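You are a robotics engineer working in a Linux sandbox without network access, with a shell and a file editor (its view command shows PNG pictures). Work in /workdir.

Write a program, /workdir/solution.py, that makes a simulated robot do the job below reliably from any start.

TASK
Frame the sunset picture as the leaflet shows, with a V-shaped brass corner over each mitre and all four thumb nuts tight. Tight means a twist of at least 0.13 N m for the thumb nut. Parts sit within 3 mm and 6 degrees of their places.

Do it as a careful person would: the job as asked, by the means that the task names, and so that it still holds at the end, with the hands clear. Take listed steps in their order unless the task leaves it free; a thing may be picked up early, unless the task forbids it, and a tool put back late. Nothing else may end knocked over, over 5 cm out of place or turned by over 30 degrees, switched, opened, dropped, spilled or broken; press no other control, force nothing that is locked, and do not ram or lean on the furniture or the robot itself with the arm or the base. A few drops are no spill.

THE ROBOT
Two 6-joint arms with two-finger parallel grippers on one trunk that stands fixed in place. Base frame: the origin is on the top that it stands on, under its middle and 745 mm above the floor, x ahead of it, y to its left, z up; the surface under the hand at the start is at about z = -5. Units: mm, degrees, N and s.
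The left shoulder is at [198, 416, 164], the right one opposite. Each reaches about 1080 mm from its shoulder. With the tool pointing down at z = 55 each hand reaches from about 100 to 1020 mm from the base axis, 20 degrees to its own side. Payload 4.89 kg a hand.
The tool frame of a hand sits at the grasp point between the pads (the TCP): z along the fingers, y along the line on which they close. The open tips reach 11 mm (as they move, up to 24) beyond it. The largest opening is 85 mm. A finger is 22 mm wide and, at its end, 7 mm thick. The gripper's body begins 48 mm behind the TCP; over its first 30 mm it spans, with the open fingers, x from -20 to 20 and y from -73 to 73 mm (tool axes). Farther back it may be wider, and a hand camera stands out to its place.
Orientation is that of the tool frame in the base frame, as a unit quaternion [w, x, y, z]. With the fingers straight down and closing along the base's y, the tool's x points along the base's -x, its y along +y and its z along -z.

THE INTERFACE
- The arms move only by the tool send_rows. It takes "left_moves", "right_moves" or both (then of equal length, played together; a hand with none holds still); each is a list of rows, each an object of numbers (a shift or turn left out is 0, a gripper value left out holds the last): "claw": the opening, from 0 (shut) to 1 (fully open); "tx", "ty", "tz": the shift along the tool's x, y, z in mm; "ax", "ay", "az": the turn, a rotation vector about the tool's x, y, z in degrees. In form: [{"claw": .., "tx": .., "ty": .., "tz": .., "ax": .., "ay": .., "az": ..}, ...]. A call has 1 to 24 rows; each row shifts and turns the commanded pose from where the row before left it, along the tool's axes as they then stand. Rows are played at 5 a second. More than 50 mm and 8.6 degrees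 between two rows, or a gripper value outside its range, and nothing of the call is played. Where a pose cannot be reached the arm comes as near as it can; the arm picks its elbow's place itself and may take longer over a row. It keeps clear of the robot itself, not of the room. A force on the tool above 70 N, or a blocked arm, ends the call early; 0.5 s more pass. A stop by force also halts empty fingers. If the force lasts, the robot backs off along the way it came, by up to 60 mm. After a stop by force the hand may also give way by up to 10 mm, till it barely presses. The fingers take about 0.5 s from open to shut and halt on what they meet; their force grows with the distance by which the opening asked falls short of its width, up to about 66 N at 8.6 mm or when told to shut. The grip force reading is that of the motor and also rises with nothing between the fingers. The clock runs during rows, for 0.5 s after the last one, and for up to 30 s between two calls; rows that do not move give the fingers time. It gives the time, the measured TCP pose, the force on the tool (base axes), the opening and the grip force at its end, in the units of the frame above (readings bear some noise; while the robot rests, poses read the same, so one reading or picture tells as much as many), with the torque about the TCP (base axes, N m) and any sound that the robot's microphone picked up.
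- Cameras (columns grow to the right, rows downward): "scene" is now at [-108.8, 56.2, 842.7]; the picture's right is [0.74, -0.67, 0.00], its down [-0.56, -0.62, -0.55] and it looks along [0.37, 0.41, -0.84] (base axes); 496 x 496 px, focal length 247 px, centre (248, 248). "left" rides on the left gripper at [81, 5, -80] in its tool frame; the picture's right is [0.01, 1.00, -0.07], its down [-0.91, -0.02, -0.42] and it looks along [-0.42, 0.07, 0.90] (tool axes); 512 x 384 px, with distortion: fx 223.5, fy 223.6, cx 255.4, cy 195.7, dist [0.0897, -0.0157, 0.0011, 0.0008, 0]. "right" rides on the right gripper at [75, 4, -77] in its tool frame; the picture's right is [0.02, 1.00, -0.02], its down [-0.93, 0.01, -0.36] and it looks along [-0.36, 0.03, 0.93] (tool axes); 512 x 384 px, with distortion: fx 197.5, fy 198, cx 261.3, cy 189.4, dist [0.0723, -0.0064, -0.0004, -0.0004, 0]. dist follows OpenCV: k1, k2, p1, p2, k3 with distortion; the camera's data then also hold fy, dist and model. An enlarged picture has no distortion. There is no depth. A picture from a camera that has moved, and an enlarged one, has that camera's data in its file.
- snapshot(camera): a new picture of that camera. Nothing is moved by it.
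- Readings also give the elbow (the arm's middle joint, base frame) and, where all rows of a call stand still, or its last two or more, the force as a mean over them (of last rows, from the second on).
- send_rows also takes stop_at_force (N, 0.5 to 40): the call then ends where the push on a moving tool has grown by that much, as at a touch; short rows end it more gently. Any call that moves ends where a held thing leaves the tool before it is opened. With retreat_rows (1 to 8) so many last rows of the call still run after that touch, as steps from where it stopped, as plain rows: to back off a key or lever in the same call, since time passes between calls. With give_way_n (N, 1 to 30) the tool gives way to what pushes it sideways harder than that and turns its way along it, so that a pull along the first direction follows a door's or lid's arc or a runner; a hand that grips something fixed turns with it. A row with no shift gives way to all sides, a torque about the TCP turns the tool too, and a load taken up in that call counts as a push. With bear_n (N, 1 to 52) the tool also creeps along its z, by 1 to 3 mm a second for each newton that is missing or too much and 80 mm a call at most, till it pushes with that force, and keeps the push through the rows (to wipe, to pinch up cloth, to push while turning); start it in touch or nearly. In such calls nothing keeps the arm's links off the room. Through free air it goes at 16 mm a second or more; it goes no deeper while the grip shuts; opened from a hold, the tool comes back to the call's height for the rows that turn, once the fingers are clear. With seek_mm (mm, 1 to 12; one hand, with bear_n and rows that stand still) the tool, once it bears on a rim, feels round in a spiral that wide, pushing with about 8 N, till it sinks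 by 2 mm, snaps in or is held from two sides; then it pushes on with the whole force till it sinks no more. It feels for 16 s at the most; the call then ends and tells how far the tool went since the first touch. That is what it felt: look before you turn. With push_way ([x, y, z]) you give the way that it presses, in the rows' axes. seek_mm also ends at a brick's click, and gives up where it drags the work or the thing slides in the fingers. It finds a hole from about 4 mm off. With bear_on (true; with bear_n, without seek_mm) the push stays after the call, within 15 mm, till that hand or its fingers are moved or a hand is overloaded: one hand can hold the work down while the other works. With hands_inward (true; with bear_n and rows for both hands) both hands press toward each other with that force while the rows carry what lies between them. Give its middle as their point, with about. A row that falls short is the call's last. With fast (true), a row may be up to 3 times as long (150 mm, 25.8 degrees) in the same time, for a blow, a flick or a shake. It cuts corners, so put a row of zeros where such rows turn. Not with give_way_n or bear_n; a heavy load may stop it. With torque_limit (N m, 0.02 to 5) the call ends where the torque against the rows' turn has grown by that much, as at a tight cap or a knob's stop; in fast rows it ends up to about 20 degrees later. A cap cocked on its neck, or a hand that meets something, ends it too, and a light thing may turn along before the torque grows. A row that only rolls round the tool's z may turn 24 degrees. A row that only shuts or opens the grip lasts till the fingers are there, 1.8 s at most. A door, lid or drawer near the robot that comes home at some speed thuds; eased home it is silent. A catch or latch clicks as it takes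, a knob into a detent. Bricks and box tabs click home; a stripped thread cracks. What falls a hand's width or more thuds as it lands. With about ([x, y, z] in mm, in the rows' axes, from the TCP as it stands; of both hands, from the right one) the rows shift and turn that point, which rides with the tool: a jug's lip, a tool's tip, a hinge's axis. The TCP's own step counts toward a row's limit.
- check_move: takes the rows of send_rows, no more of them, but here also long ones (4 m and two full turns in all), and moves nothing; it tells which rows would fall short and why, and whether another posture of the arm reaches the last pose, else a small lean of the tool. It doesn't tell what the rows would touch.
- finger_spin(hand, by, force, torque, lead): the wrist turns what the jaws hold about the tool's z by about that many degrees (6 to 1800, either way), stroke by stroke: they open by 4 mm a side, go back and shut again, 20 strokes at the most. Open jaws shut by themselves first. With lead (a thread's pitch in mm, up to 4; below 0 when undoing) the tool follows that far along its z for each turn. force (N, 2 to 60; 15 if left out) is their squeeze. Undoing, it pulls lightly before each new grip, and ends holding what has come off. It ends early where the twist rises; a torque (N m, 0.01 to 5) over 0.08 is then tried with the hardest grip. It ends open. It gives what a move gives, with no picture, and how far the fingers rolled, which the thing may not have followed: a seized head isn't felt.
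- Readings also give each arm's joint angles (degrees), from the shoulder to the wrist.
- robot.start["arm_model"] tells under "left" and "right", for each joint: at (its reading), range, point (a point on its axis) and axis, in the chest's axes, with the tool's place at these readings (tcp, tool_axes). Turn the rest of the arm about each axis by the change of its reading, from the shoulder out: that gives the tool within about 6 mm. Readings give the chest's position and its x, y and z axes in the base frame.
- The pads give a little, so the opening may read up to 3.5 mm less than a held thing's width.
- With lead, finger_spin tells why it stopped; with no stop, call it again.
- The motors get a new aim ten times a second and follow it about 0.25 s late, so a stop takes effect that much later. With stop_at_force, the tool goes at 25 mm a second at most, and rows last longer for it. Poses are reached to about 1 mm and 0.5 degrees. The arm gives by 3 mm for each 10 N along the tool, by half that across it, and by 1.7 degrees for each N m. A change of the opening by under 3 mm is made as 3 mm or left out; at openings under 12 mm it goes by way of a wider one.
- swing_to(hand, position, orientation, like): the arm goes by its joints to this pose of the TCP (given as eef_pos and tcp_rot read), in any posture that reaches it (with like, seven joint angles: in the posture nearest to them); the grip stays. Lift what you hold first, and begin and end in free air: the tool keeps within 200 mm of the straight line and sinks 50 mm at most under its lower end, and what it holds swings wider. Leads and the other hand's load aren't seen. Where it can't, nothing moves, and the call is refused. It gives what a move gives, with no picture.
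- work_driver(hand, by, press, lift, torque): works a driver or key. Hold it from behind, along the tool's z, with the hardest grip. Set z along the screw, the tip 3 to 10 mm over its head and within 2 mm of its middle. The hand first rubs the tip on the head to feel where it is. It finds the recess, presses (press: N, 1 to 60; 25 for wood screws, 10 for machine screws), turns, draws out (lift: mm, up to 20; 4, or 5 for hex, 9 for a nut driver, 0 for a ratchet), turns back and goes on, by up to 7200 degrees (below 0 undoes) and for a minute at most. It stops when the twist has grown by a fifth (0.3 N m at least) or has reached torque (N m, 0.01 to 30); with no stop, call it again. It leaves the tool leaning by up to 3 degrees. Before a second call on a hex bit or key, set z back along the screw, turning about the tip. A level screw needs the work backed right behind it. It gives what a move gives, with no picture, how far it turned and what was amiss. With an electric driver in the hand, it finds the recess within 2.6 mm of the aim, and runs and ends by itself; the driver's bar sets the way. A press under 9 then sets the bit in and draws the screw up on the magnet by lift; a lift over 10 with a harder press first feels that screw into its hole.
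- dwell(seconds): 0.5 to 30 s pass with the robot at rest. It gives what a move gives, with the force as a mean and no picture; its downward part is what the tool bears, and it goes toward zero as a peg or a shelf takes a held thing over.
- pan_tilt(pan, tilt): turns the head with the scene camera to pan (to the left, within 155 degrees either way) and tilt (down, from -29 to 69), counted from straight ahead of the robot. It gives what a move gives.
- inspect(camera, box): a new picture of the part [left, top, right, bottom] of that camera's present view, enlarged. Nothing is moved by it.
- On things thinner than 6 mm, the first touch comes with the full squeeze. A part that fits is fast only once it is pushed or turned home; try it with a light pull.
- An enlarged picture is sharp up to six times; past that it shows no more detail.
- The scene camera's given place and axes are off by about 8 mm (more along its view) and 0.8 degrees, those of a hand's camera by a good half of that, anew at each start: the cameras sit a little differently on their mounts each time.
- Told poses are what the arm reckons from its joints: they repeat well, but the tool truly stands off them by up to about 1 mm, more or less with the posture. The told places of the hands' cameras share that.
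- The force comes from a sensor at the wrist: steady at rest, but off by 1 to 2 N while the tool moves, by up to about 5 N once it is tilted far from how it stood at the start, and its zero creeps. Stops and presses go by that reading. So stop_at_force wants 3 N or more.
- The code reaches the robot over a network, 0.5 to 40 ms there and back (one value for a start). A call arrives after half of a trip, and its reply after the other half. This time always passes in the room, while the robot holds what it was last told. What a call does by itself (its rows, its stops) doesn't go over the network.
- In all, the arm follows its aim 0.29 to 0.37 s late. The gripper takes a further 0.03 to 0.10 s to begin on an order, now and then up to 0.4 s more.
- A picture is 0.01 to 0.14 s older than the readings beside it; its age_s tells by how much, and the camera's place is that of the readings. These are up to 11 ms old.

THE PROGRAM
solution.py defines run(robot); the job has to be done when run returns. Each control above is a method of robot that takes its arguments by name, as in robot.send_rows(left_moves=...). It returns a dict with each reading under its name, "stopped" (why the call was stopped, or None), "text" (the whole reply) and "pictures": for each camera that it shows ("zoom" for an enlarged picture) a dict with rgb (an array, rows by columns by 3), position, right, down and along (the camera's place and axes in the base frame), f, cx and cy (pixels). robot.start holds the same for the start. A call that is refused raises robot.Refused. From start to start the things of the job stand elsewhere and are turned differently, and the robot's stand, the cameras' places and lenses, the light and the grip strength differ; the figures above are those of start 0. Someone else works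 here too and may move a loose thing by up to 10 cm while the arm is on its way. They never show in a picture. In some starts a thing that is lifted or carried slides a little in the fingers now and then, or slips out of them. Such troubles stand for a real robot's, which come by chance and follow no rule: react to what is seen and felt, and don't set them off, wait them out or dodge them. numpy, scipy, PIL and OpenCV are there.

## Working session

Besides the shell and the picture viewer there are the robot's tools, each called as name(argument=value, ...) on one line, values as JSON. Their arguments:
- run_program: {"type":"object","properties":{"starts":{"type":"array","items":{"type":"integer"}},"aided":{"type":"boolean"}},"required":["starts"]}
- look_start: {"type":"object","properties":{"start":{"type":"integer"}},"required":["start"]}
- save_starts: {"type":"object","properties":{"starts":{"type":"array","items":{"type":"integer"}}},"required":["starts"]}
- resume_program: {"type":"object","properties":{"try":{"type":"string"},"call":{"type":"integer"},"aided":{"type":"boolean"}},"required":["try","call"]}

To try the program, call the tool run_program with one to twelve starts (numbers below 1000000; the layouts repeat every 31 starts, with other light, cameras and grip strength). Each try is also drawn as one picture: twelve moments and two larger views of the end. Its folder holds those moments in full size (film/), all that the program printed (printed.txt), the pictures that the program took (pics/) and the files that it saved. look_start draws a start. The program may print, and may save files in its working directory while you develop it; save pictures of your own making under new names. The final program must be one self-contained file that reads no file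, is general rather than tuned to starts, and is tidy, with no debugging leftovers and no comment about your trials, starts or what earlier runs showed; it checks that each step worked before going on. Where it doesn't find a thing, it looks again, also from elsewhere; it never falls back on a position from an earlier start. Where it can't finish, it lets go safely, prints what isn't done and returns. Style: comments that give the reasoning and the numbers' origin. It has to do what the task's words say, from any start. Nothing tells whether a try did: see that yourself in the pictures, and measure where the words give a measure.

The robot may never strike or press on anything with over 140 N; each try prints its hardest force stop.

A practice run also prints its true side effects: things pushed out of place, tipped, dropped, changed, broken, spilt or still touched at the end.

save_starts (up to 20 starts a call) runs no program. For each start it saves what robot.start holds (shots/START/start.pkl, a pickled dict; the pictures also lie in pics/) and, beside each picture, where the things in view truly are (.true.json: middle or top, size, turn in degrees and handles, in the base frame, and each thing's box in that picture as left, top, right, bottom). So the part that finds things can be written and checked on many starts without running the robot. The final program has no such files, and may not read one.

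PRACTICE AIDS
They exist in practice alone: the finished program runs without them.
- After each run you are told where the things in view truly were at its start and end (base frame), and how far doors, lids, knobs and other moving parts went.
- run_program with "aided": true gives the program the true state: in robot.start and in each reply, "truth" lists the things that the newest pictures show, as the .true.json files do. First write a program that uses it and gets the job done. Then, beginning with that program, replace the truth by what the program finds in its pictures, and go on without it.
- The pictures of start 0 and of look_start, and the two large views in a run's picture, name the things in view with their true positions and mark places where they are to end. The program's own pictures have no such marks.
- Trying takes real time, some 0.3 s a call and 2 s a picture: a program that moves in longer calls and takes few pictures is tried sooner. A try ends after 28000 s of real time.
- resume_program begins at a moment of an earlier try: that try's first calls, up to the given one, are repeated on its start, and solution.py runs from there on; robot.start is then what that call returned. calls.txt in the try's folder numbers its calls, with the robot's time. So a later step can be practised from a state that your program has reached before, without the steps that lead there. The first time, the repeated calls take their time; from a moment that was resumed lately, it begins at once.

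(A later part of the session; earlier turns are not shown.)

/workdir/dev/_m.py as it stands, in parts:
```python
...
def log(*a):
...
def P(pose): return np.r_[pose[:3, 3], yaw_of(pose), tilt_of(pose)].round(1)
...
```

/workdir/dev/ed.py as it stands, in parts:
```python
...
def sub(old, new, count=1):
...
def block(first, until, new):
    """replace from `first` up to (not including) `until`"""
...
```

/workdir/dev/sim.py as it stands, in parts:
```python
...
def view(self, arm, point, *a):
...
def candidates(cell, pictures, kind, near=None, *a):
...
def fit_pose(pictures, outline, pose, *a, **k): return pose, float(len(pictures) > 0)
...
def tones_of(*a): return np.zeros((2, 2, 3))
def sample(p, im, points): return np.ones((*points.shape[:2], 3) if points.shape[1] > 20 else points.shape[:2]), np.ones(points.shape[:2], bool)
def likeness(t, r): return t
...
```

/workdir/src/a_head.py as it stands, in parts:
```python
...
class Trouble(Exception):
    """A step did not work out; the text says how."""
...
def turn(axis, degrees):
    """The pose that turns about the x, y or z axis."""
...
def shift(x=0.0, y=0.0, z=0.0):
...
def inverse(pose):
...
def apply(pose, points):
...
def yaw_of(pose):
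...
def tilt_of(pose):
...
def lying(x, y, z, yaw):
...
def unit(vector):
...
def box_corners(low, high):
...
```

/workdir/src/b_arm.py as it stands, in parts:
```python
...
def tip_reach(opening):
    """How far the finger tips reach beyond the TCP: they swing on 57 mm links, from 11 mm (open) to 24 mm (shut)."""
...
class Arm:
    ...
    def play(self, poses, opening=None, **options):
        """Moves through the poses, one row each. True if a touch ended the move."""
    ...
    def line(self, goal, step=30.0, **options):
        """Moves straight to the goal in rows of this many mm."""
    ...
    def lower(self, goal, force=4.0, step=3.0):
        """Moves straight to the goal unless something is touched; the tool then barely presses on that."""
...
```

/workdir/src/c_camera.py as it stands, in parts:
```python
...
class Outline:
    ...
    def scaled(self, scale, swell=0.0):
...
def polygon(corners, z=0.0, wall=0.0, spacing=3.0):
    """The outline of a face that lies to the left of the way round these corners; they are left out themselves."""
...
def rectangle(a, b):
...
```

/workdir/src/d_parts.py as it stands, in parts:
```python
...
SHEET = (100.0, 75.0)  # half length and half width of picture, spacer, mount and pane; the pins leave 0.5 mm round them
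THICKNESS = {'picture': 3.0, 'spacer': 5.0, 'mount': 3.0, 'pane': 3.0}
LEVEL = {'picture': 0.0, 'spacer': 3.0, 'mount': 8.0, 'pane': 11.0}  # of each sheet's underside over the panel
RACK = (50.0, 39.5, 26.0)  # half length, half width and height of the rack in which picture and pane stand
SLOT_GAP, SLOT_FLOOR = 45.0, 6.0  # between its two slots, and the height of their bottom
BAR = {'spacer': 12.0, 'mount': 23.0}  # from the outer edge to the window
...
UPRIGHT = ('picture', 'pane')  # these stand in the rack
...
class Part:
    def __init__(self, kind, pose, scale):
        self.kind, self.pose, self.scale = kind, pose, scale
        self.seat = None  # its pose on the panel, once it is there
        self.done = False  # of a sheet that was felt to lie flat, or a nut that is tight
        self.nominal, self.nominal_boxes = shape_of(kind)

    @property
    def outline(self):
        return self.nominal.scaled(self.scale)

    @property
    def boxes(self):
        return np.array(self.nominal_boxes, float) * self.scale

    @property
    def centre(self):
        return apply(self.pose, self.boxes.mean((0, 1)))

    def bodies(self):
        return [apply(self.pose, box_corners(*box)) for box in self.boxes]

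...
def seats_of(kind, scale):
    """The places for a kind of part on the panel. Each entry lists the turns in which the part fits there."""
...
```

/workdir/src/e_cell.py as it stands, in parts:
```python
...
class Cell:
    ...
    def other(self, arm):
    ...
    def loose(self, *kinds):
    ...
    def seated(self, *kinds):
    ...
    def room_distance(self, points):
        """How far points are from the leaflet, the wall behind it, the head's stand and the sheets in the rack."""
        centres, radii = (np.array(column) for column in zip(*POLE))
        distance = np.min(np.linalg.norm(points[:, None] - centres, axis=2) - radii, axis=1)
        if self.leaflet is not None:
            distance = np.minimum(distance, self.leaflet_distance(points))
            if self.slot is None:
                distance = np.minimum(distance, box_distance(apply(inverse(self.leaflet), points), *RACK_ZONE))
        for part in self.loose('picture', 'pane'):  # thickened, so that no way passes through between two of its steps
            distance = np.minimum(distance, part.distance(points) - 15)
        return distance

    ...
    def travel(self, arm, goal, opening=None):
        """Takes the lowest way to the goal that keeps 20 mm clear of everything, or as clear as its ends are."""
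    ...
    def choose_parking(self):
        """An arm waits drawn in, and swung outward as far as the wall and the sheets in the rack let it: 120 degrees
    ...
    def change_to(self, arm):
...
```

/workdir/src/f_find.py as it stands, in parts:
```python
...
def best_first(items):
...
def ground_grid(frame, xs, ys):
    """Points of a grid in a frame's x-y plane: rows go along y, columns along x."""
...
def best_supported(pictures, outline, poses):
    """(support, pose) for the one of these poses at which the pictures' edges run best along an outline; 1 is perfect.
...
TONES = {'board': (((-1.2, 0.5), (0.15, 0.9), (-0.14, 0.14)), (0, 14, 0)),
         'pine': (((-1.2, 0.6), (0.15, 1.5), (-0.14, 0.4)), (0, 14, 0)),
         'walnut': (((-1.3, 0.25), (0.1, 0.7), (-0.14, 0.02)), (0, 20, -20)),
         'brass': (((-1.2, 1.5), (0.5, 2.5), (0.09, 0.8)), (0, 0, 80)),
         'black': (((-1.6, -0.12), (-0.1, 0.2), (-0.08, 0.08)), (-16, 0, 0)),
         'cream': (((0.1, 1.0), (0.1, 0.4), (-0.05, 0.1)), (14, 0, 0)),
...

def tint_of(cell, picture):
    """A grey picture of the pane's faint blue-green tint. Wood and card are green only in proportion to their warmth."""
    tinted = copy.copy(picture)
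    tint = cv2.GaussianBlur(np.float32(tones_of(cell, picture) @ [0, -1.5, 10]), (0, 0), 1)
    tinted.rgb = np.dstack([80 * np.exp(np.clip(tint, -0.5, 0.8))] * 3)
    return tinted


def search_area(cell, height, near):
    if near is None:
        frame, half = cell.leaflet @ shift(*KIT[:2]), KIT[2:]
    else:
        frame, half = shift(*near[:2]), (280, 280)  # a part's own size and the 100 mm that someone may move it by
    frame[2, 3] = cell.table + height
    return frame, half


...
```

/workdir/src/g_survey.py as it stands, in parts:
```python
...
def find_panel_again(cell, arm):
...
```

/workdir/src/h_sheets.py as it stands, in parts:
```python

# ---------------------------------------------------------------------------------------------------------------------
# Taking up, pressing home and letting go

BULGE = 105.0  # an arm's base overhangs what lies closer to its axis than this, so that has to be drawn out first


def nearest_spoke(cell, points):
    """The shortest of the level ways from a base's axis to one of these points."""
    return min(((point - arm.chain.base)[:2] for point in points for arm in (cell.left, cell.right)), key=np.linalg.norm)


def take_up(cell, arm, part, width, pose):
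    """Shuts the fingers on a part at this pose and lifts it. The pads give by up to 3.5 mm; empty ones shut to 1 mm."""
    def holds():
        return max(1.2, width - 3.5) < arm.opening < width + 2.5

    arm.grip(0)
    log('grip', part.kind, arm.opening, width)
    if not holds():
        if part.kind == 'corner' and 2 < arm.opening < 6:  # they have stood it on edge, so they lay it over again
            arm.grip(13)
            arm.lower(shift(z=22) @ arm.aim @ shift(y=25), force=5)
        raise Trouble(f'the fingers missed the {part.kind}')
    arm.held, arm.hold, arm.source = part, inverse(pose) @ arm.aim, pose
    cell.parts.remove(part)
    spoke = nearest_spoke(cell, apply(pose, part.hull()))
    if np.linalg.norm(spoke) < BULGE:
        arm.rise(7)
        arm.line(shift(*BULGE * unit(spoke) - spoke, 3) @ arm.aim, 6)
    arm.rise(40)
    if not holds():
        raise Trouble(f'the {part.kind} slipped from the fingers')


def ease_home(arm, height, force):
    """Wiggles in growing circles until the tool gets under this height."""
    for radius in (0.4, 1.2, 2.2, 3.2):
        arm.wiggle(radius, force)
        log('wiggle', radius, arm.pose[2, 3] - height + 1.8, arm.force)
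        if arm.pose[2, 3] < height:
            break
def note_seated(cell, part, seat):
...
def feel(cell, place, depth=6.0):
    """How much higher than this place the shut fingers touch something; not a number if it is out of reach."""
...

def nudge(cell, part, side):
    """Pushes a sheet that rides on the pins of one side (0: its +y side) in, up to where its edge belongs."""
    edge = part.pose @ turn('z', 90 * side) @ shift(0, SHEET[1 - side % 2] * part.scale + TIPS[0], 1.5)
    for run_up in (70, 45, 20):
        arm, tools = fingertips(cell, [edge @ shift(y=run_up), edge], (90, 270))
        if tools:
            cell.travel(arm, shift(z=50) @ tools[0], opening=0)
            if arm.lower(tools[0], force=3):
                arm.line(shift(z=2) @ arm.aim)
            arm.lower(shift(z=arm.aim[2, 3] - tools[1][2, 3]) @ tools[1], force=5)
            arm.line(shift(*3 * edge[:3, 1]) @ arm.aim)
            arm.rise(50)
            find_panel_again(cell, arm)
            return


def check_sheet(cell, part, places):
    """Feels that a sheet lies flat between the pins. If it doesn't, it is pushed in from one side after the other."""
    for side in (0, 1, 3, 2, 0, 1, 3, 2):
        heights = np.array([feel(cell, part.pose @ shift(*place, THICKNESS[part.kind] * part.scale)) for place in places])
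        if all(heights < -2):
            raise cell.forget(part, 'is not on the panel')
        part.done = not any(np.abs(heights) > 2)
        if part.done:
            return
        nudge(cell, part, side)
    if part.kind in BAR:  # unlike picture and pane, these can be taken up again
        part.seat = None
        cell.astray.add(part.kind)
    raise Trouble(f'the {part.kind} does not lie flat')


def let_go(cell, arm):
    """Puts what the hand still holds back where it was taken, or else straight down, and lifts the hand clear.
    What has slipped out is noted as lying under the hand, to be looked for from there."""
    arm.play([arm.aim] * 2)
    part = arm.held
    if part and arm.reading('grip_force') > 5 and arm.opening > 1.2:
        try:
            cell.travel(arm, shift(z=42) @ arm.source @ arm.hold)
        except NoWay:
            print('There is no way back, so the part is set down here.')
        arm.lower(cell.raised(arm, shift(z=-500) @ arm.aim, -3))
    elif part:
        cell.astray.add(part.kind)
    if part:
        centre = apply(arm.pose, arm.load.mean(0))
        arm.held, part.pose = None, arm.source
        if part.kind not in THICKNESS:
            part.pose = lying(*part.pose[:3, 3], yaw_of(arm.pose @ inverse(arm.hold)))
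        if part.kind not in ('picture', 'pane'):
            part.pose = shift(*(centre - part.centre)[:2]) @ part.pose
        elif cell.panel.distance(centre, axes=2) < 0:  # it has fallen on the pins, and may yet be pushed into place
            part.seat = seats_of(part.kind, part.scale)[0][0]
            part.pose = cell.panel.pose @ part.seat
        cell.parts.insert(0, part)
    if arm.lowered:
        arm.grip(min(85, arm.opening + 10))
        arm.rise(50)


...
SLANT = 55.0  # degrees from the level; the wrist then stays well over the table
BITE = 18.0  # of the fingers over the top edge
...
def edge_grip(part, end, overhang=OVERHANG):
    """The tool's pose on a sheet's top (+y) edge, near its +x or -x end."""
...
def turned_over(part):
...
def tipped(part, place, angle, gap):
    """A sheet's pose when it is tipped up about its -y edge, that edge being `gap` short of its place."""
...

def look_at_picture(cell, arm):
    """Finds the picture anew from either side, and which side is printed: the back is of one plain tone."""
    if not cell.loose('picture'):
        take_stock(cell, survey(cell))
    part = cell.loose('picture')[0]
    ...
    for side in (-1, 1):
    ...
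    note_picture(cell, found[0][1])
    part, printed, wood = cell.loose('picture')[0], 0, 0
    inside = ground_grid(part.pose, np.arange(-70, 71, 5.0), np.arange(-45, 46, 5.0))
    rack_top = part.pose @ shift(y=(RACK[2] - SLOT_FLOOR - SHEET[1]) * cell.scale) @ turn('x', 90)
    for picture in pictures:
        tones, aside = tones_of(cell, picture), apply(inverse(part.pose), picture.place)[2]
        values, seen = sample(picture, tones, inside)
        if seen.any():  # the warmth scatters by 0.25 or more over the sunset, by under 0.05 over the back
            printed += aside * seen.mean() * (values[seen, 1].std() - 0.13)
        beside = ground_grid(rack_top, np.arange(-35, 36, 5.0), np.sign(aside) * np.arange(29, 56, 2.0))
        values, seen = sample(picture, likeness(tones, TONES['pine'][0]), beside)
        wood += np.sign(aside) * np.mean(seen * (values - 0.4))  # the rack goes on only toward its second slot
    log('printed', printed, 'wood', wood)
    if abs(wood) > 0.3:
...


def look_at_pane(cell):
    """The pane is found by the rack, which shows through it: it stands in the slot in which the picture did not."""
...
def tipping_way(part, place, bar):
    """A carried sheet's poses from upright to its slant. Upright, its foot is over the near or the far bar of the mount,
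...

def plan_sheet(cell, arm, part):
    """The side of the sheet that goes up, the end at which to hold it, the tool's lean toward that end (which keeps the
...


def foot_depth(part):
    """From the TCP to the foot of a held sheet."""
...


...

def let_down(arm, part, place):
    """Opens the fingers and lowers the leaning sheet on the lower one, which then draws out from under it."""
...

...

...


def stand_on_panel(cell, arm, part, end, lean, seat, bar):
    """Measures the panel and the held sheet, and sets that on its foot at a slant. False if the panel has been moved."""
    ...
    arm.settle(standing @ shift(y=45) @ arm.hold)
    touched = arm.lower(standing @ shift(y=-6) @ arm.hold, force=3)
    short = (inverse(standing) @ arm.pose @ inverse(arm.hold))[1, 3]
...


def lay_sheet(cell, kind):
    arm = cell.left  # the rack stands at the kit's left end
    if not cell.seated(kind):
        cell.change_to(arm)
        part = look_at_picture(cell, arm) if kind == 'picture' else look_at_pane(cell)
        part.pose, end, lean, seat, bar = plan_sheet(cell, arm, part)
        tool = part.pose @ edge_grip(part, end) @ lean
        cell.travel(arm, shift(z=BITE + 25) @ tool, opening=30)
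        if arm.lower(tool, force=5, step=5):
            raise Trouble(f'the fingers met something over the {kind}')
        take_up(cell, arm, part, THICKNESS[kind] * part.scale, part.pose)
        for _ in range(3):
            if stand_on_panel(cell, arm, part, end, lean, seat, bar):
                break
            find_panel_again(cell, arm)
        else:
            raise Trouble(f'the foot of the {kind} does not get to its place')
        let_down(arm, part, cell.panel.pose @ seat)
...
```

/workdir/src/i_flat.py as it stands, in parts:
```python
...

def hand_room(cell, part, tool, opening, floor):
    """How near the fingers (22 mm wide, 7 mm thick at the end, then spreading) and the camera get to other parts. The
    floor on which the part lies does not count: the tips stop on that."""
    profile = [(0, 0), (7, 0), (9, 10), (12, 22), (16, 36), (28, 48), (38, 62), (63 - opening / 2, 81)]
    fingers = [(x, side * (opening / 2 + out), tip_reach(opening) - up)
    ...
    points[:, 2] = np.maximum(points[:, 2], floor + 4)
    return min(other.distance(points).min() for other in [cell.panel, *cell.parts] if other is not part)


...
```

View /workdir/dev/m.png

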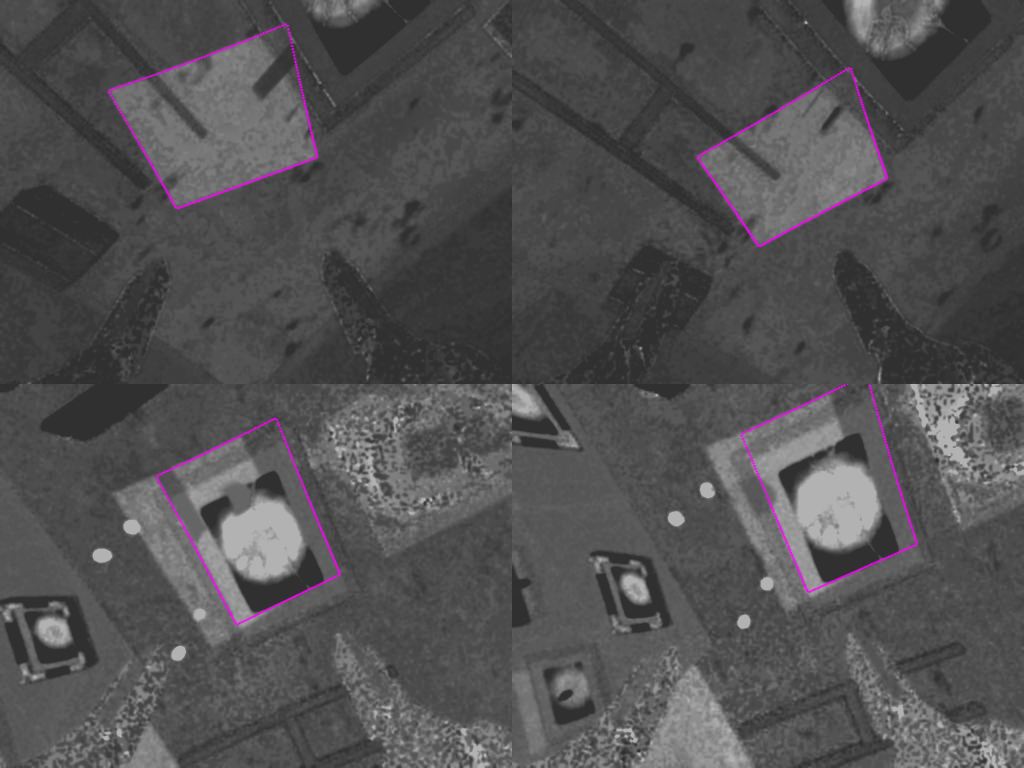

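```bash
cd /workdir && python3 - <<'EOF'
exec(open('dev/ed.py').read())
block("def tint_of(", "def search_area", '''def tint_of(cell, picture):
    """A grey picture of the pane's faint blue-green tint. Wood and card are green only in proportion to their warmth;
    the sunset is not, so it is masked."""
    tinted = copy.copy(picture)
    tint = cv2.GaussianBlur(np.float32(tones_of(cell, picture) @ [0, -1.25, 10]), (0, 0), 1)
    tinted.rgb = np.dstack([80 * np.exp(np.clip(tint, -0.5, 0.8))] * 3)
    window = np.r_[np.array(SHEET) - BAR['mount'], 0] * cell.scale
    tinted.hidden = [*picture.hidden, apply(cell.panel.pose, box_corners(-window, window + [0, 0, LEVEL['pane']]))]
    return tinted


''')
block("def nudge(", "def let_go", '''def check_sheet(cell, part, places):
    """Feels that a sheet lies flat between the pins. If it doesn't, it has to be taken up again."""
    heights = np.array([feel(cell, part.pose @ shift(*place, THICKNESS[part.kind] * part.scale)) for place in places])
    part.done = not any(np.abs(heights) > 2)
    if not part.done:
        part.seat = None
        cell.astray.add(part.kind)
        raise Trouble(f'the {part.kind} does not lie flat on the panel')


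''')
block("        arm.held, part.pose = None, arm.source\n", "    if arm.lowered:", '''        arm.held, part.pose = None, arm.source
        if part.kind not in THICKNESS:
            part.pose = lying(*part.pose[:3, 3], yaw_of(arm.pose @ inverse(arm.hold)))
        if part.kind not in UPRIGHT:
            part.pose = shift(*(centre - part.centre)[:2]) @ part.pose
        elif np.linalg.norm((centre - cell.slot)[:2]) > 60:  # any nearer, it may be back in its slot
            part.pose = lying(*centre[:2], cell.table, 0)
        cell.parts.insert(0, part)
''')
sub("""        for part in self.loose('picture', 'pane'):  # thickened, so that no way passes through between two of its steps
            distance = np.minimum(distance, part.distance(points) - 15)
""", """        for part in self.loose(*UPRIGHT):  # thickened, so that no way passes through between two of its steps
            distance = np.minimum(distance, part.distance(points) - 15) if part.stands else distance
""")
sub("""    def bodies(self):
""", """    @property
    def stands(self):
        return tilt_of(self.pose) > 60

    def bodies(self):
""")
block("def plan_sheet(", "def foot_depth", '''def plan_sheet(cell, part, holds):
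    """One of the ways to hold a sheet, the way round in which to lay it, and the bar over which to bring it. A hold is
    its ease and cost, the arm, the sheet's pose with the side that goes up, the end, and the tool's offset from there."""
    plans = []
    for hold, seat, bar in itertools.product(holds, seats_of(part.kind, part.scale)[0], (-1, 1)):
        taking, cost, arm, _, end, offset = hold[:6]
        grip, place = edge_grip(part, end) @ offset, cell.panel.pose @ seat
        laying = [each @ grip for each in (*tipping_way(part, place, bar)[::2], tipped(part, place, SLANT, 3))]
        laying.append(shift(*(apply(place, [0, SHEET[1] * part.scale, 0]) - apply(laying[-1], [0, 0, 24]))) @ laying[-1])
        laying = [shift(*-35 * end * place[:3, 0]) @ laying[0], *laying, laying[-1] @ shift(z=-50)]
        eases = taking, cell.ease(arm, laying) if taking > 0 else 0
        if min(eases) > 0:
            plans.append((min(*eases, 15) + 0.01 * sum(eases) - cost - bar, hold[2:], seat, bar))
    log('plans', [(round(plan[0]), plan[1][2], plan[1][4:], plan[3]) for plan in best_first(plans)[:3]], len(plans))
    if not plans:
        raise Trouble(f'the {part.kind} cannot be brought to the panel')
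    return best_first(plans)[cell.attempt // 2 % len(plans)][1:]


def take_from_rack(cell, arm, kind):
    part = look_at_picture(cell, arm) if kind == 'picture' else look_at_pane(cell)
    sides, holds = [part.pose] + [turned_over(part)] * (kind == 'pane'), []
    # A lean toward the sheet's end keeps the shoulder off a rack close by, or brings a far one within reach.
    for pose, end, lean in itertools.product(sides, (1, -1), (0, 15, 25)):
        ease = cell.ease(arm, [shift(z=BITE + 25) @ pose @ edge_grip(part, end) @ turn('y', -lean)])
        holds.append((ease, lean / 3, arm, pose, end, turn('y', -lean)))
    (_, part.pose, end, offset), seat, bar = plan_sheet(cell, part, holds)
    tool = part.pose @ edge_grip(part, end) @ offset
    cell.travel(arm, shift(z=BITE + 25) @ tool, opening=30)
    if arm.lower(tool, force=5, step=5):
        raise Trouble(f'the fingers met something over the {kind}')
    take_up(cell, arm, part, THICKNESS[kind] * part.scale, part.pose)
    return end, offset, seat, bar


''')
block("def let_down(", "def stand_on_panel", '''def finger_under(part, place, tool, opening, angle, gap, bite):
    """This slanted tool, shifted so that a tipped sheet's top edge rests on its lower pad, `bite` from the tip."""
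    pose = inverse(place) @ tool
    edge = apply(tipped(part, np.eye(4), angle, gap), [0, SHEET[1] * part.scale, 0])
    way, normal = unit(pose[:3, 2] * [0, 1, 1]), pose[:3, 1] * np.sign(pose[2, 1])
    pose[1:3, 3] = (edge + (bite - tip_reach(opening)) * way + opening / 2 * normal)[1:]
    return place @ pose


def let_down(arm, part, place):
    """Opens the fingers and lowers the leaning sheet on the lower one, which then draws out from under it."""
    length, thickness = 2 * SHEET[1] * part.scale, THICKNESS[part.kind] * part.scale
    opening = 38.0  # the upper finger then clears the sheet when it lies flat
    tool_at = functools.partial(finger_under, part, place, arm.aim, opening)
    arm.held = None
    arm.play([arm.aim] * 3, opening)
    first = SLANT - np.degrees((opening - thickness) / 2 / length)
    # On the way down the finger pushes the foot up to the far pins; the near edge passes the pins' tips at 10 degrees.
    steps = [*np.linspace((first, thickness, BITE - 2), (22, thickness, 12), 7)[1:], (22, 0, 12), (22, -3, 12), (21, -3, 12),
             (18, -2, 11), (15, -1, 10), (13, 0, 9), (11, 0, 8), (9, 0, 7), (7, 0, 6)]
    arm.play([tool_at(*step) for step in steps])
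    arm.lower(tool_at(2, 0, 5), force=3)
    arm.play([shift(*(out * place[:3, 1] + [0, 0, 1])) @ arm.aim for out in range(0, 11, 2)])
    arm.line(arm.aim @ shift(z=-50))


''')
s = open('src/h_sheets.py').read()
a = s.index('def stand_on_panel'); b = s.index('def lay_sheet')
import re
s = s[:a] + re.sub(r'\blean\b', 'offset', s[a:b]) + '''def lay_sheet(cell, kind):
    if not cell.seated(kind):
        cell.change_to(cell.left)  # the rack stands at the kit's left end
        fallen = find_fallen_sheet(cell, kind) if kind in cell.astray or cell.attempt > 1 else None
        end, offset, seat, bar = scoop_up(cell, fallen) if fallen else take_from_rack(cell, cell.left, kind)
        arm, part = cell.working, cell.working.held
        for _ in range(3):
            if stand_on_panel(cell, arm, part, end, offset, seat, bar):
                break
            find_panel_again(cell, arm)
        else:
            raise Trouble(f'the foot of the {kind} does not get to its place')
        let_down(arm, part, cell.panel.pose @ seat)
        note_seated(cell, part, seat)
    cell.choose_parking()
    check_sheet(cell, cell.seated(kind)[0], [(0, 30), (0, -30)])
'''
open('src/h_sheets.py', 'w').write(s)
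block("    part, printed, wood = cell.loose('picture')[0], 0, 0\n", "    log('printed'", '''    part, printed, wood = cell.loose('picture')[0], 0, 0
    rack_top = part.pose @ shift(y=(RACK[2] - SLOT_FLOOR - SHEET[1]) * cell.scale) @ turn('x', 90)
    for picture in pictures:
        aside = apply(inverse(part.pose), picture.place)[2]
        printed += aside * shows_print(cell, picture, part)
        beside = ground_grid(rack_top, np.arange(-35, 36, 5.0), np.sign(aside) * np.arange(29, 56, 2.0))
        values, seen = sample(picture, likeness(tones_of(cell, picture), TONES['pine'][0]), beside)
        wood += np.sign(aside) * np.mean(seen * (values - 0.4))  # the rack goes on only toward its second slot
''')
sub("def look_at_picture(cell, arm):\n    \"\"\"Finds the picture anew from either side, and which side is printed: the back is of one plain tone.\"\"\"", '''def shows_print(cell, picture, part):
    """Above zero if the sunset faces the camera: the warmth scatters by 0.25 or more over it, by 0.05 over its back."""
    inside = ground_grid(part.pose, np.arange(-70, 71, 5.0), np.arange(-45, 46, 5.0))
    values, seen = sample(picture, tones_of(cell, picture), inside)
    return seen.mean() * (values[seen, 1].std() - 0.13) if seen.any() else 0


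def look_at_picture(cell, arm):
    """Finds the upright picture anew from either side, and which side is printed."""''')
sub('''def hand_room(cell, part, tool, opening, floor):
    """How near the fingers (22 mm wide, 7 mm thick at the end, then spreading) and the camera get to other parts. The
    floor on which the part lies does not count: the tips stop on that."""
''', '''def hand_room(cell, part, tool, opening, floor=-np.inf):
    """How near the fingers (22 mm wide, 7 mm thick at the end, then spreading) and the camera get to the table and to other
    parts. The floor on which the part lies does not count: the tips stop on that."""
''')
sub("    return min(other.distance(points).min() for other in [cell.panel, *cell.parts] if other is not part)\n",
    "    gaps = [other.distance(points).min() for other in [cell.panel, *cell.parts] if other is not part]\n    return min(gaps + [points[:, 2].min() - cell.table] * bool(floor < cell.table - 50))\n")
open('src/l_sheetfall.py', 'w').write('''

# ---------------------------------------------------------------------------------------------------------------------
# A picture or pane that has fallen, or rides on the pins, has an edge in the air. The lower finger goes under that and
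# tips the sheet up till both fingers can shut on it.

def find_fallen_sheet(cell, kind):
    """The sheet as it lies near where it was lost, or None if it may be standing in the rack."""
    last = (cell.loose(kind) or [Part(kind, shift(*cell.slot) @ turn('x', 90), cell.scale)])[0]
    part, pictures = Part(kind, lying(*last.centre[:2], cell.table, 50 * cell.attempt), cell.scale), []
    window = polygon(rectangle(*np.array(SHEET) - BAR['mount'])[::-1], THICKNESS['mount']).scaled(cell.scale)
    cell.astray.add(kind)
    for height, aside in ((400, (90, 0, 0)), (260, (0, 60, 0))):
        for side in (-1, 1):
            pictures += cell.view(cell.left, apply(part.pose, side * np.array(aside)), height)
        shown = [tint_of(cell, picture) for picture in pictures] if kind == 'pane' else pictures
        fits = [fit_pose(shown, part.outline, pose, [5] * 6, (8, 5, 3, 2), tolerance=1.2)
                for _, pose in candidates(cell, shown, kind, part.centre)[:12]]
        # The mount is of the same size, but it has a window.
        marks = [(share - best_supported(shown, window, [pose])[0], pose) for pose, share in fits]
        mark, part.pose = best_first(marks + [(0.3, part.pose)])[0]
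        log('fallen', kind, P(part.pose), mark)
    if mark < (0.45 if kind == 'pane' else 0.7):
        if last.stands:
            return None
        raise Trouble(f'the {kind} is not in sight')
    if kind == 'picture' and sum(shows_print(cell, picture, part) for picture in pictures) < 0:
        part.pose = turned_over(part)
    cell.parts = [other for other in cell.parts if other.kind != kind] + [part]
    return part


def scoop_up(cell, part):
    """Takes a lying sheet by a long edge. Returns the end, the tool's offset, the seat and the bar for laying it."""
    opening, thickness, holds = 50.0, THICKNESS[part.kind] * part.scale, []

    def tools_for(pose, end, slant):
        upper = pose if pose[2, 2] > 0 else turned_over(Part(part.kind, pose, part.scale))
        tool = tipped(part, upper, slant, 0) @ inverse(upper) @ pose @ edge_grip(part, end)
        return functools.partial(finger_under, part, upper, tool, opening)

    sides = [side @ turn('z', yaw) for side in [part.pose] + [turned_over(part)] * (part.kind == 'pane') for yaw in (0, 180)]
    for arm, pose, end, slant in itertools.product(cell.arms, sides, (1, -1), (20, 30, 40, 50)):
        tool_at = tools_for(pose, end, slant)
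        bites = list(itertools.takewhile(lambda bite: hand_room(cell, part, tool_at(0, 5, bite), opening) > 0, range(0, 19, 3)))
        if len(bites) > 2:  # the steeper the pad, the sooner the edge slides off it
            ease = cell.ease(arm, [tool_at(0, 5, BITE), tool_at(0, 5, -15), shift(z=40) @ tool_at(slant - 8, 0, BITE)])
            cost = (BITE - bites[-1]) / 2 + (90 - tilt_of(tool_at(0, 0, 0))) / 3
            holds.append((ease, cost, arm, pose, end, np.eye(4), slant))
    (arm, part.pose, end, _, slant), seat, bar = plan_sheet(cell, part, holds)
    tool_at = tools_for(part.pose, end, slant)
    cell.change_to(arm)
    cell.travel(arm, shift(z=40) @ tool_at(0, 5, -15), opening)
    arm.line(tool_at(0, 5, -15))
    arm.lower(tool_at(0, 5, BITE), force=3)
    bite = BITE - 1.5 + (inverse(tool_at(0, 5, BITE)) @ arm.pose)[2, 3]
    log('scoop', arm.name, end, slant, tilt_of(arm.pose), bite)
    if bite < 3:
        raise Trouble(f'there is no room for a finger under the {part.kind}')
    # Shutting, the lower finger tips it by the last 9 degrees.
    arm.play([tool_at(0, gap, bite) for gap in (3, 0, -3)] + [tool_at(angle, -3, bite) for angle in range(0, slant - 8)])
    offset = shift(z=bite - BITE)
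    take_up(cell, arm, part, thickness, arm.aim @ inverse(edge_grip(part, end) @ offset))
    return end, offset, seat, bar
''')
sub("touched = arm.lower(standing @ shift(y=-6) @ arm.hold, force=3)", "touched = arm.lower(standing @ shift(y=-12) @ arm.hold, force=3)")
EOF
grep -n "'picture', 'pane'" src/*.py; cat dev/inject.py dev/bi.sh; grep -n "nudge\|plan_sheet\|check_sheet\|look_at_p" dev/sim.py
```

```text
src/d_parts.py:20:UPRIGHT = ('picture', 'pane')  # these stand in the rack
src/g_survey.py:89:    cell.parts = [part for part in cell.parts if part.kind not in ('picture', 'pane')]
# practice only: lets parts fall on purpose, to try the recovery
FUSE = [None]; RNG = [None]
_send, _take_up, _carry_out = Arm.send, take_up, carry_out
ARMED = [False]
def send(self, rows, **options):
    if self.held and FUSE[0] is not None and not options:
        k = int(max(0, FUSE[0]) / 0.2)
        if k < len(rows):
            FUSE[0] = None; was = self.opening
            rows = [dict(r) for r in rows[:k + 3]] + [{}] * max(0, k + 3 - len(rows)); rows[k]['claw'] = max(was + 5, 12.5) / 85
            _send(self, [r or {'tx': 0} for r in rows]); self.reset_aim(); log('DROPPED', self.held.kind, P(self.pose))
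            raise Trouble('dropped')
        FUSE[0] -= 0.2 * len(rows) + 0.5
    elif options: FUSE[0] = None
    return _send(self, rows, **options)
Arm.send = send
def take_up(cell, arm, part, width, pose):
    if ARMED[0]: FUSE[0] = RNG[0].uniform(0.6, 5.0); ARMED[0] = False
    _take_up(cell, arm, part, width, pose)
def carry_out(cell, name, *a):
    if RNG[0] is None: RNG[0] = np.random.default_rng(int(abs(sum(START[0]['pictures']['scene']['position'])) * 10) + SEED)
    ARMED[0] = RNG[0].random() < max([p for k, p in CHANCE.items() if k in name and 'find' not in name] or [0]); FUSE[0] = None
    ok = _carry_out(cell, name, *a)
    if not ok: print(f'FAILED {name}')
    return ok or any(k in name for k in GO_ON)
def tighten(cell, nut): nut.done = True
def print(text):
    log(text)
    if 'FAILED' in text or 'NOT' in text: builtins.print(f'[{CALLS[0]}]', text[:150], flush=True)
#!/bin/bash
# dev/bi.sh "CHANCE dict" [last step] [seed]
cd /workdir; { cat src/z_main.py dev/devlib.py dev/tail.py dev/inject.py; echo "CHANCE = $1; LAST = ${2:-99}; SEED = ${3:-0}; GO_ON = (); ATTEMPTS = 7; RESUME = None"; } > dev/_m.py; ./build.sh dev/_m.py
56:_lap = look_at_picture
57:def look_at_picture(cell, arm):
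```

```bash
cd /workdir && wc -l src/*.py && cat build.sh dev/b.sh dev/bi.sh
```

```text
   103 src/a_head.py
   258 src/b_arm.py
   213 src/c_camera.py
   132 src/d_parts.py
   309 src/e_cell.py
   312 src/f_find.py
   164 src/g_survey.py
   326 src/h_sheets.py
   349 src/i_flat.py
   145 src/j_nuts.py
   237 src/k_fallen.py
    64 src/l_sheetfall.py
    38 src/z_main.py
  2650 total
#!/bin/bash
# ./build.sh [dev main file]  -> solution.py
cd /workdir
cat src/[a-y]_*.py ${1:-src/z_main.py} > solution.py
python3 -m py_compile solution.py && wc -l solution.py
#!/bin/bash
# dev/b.sh [last step] [attempts] [resume dir] [resume step]
cd /workdir; { cat src/z_main.py dev/devlib.py dev/tail.py; echo "LAST = ${1:-99}"; echo "ATTEMPTS = ${2:-4}"; if [ -n "$3" ]; then echo "RESUME = ('$3', $4)"; grep "STEP $4\b" runs/$3/log.txt >&2; else echo "RESUME = None"; fi; } > dev/_m.py; ./build.sh dev/_m.py
#!/bin/bash
# dev/bi.sh "CHANCE dict" [last step] [seed]
cd /workdir; { cat src/z_main.py dev/devlib.py dev/tail.py dev/inject.py; echo "CHANCE = $1; LAST = ${2:-99}; SEED = ${3:-0}; GO_ON = (); ATTEMPTS = 7; RESUME = None"; } > dev/_m.py; ./build.sh dev/_m.py
```

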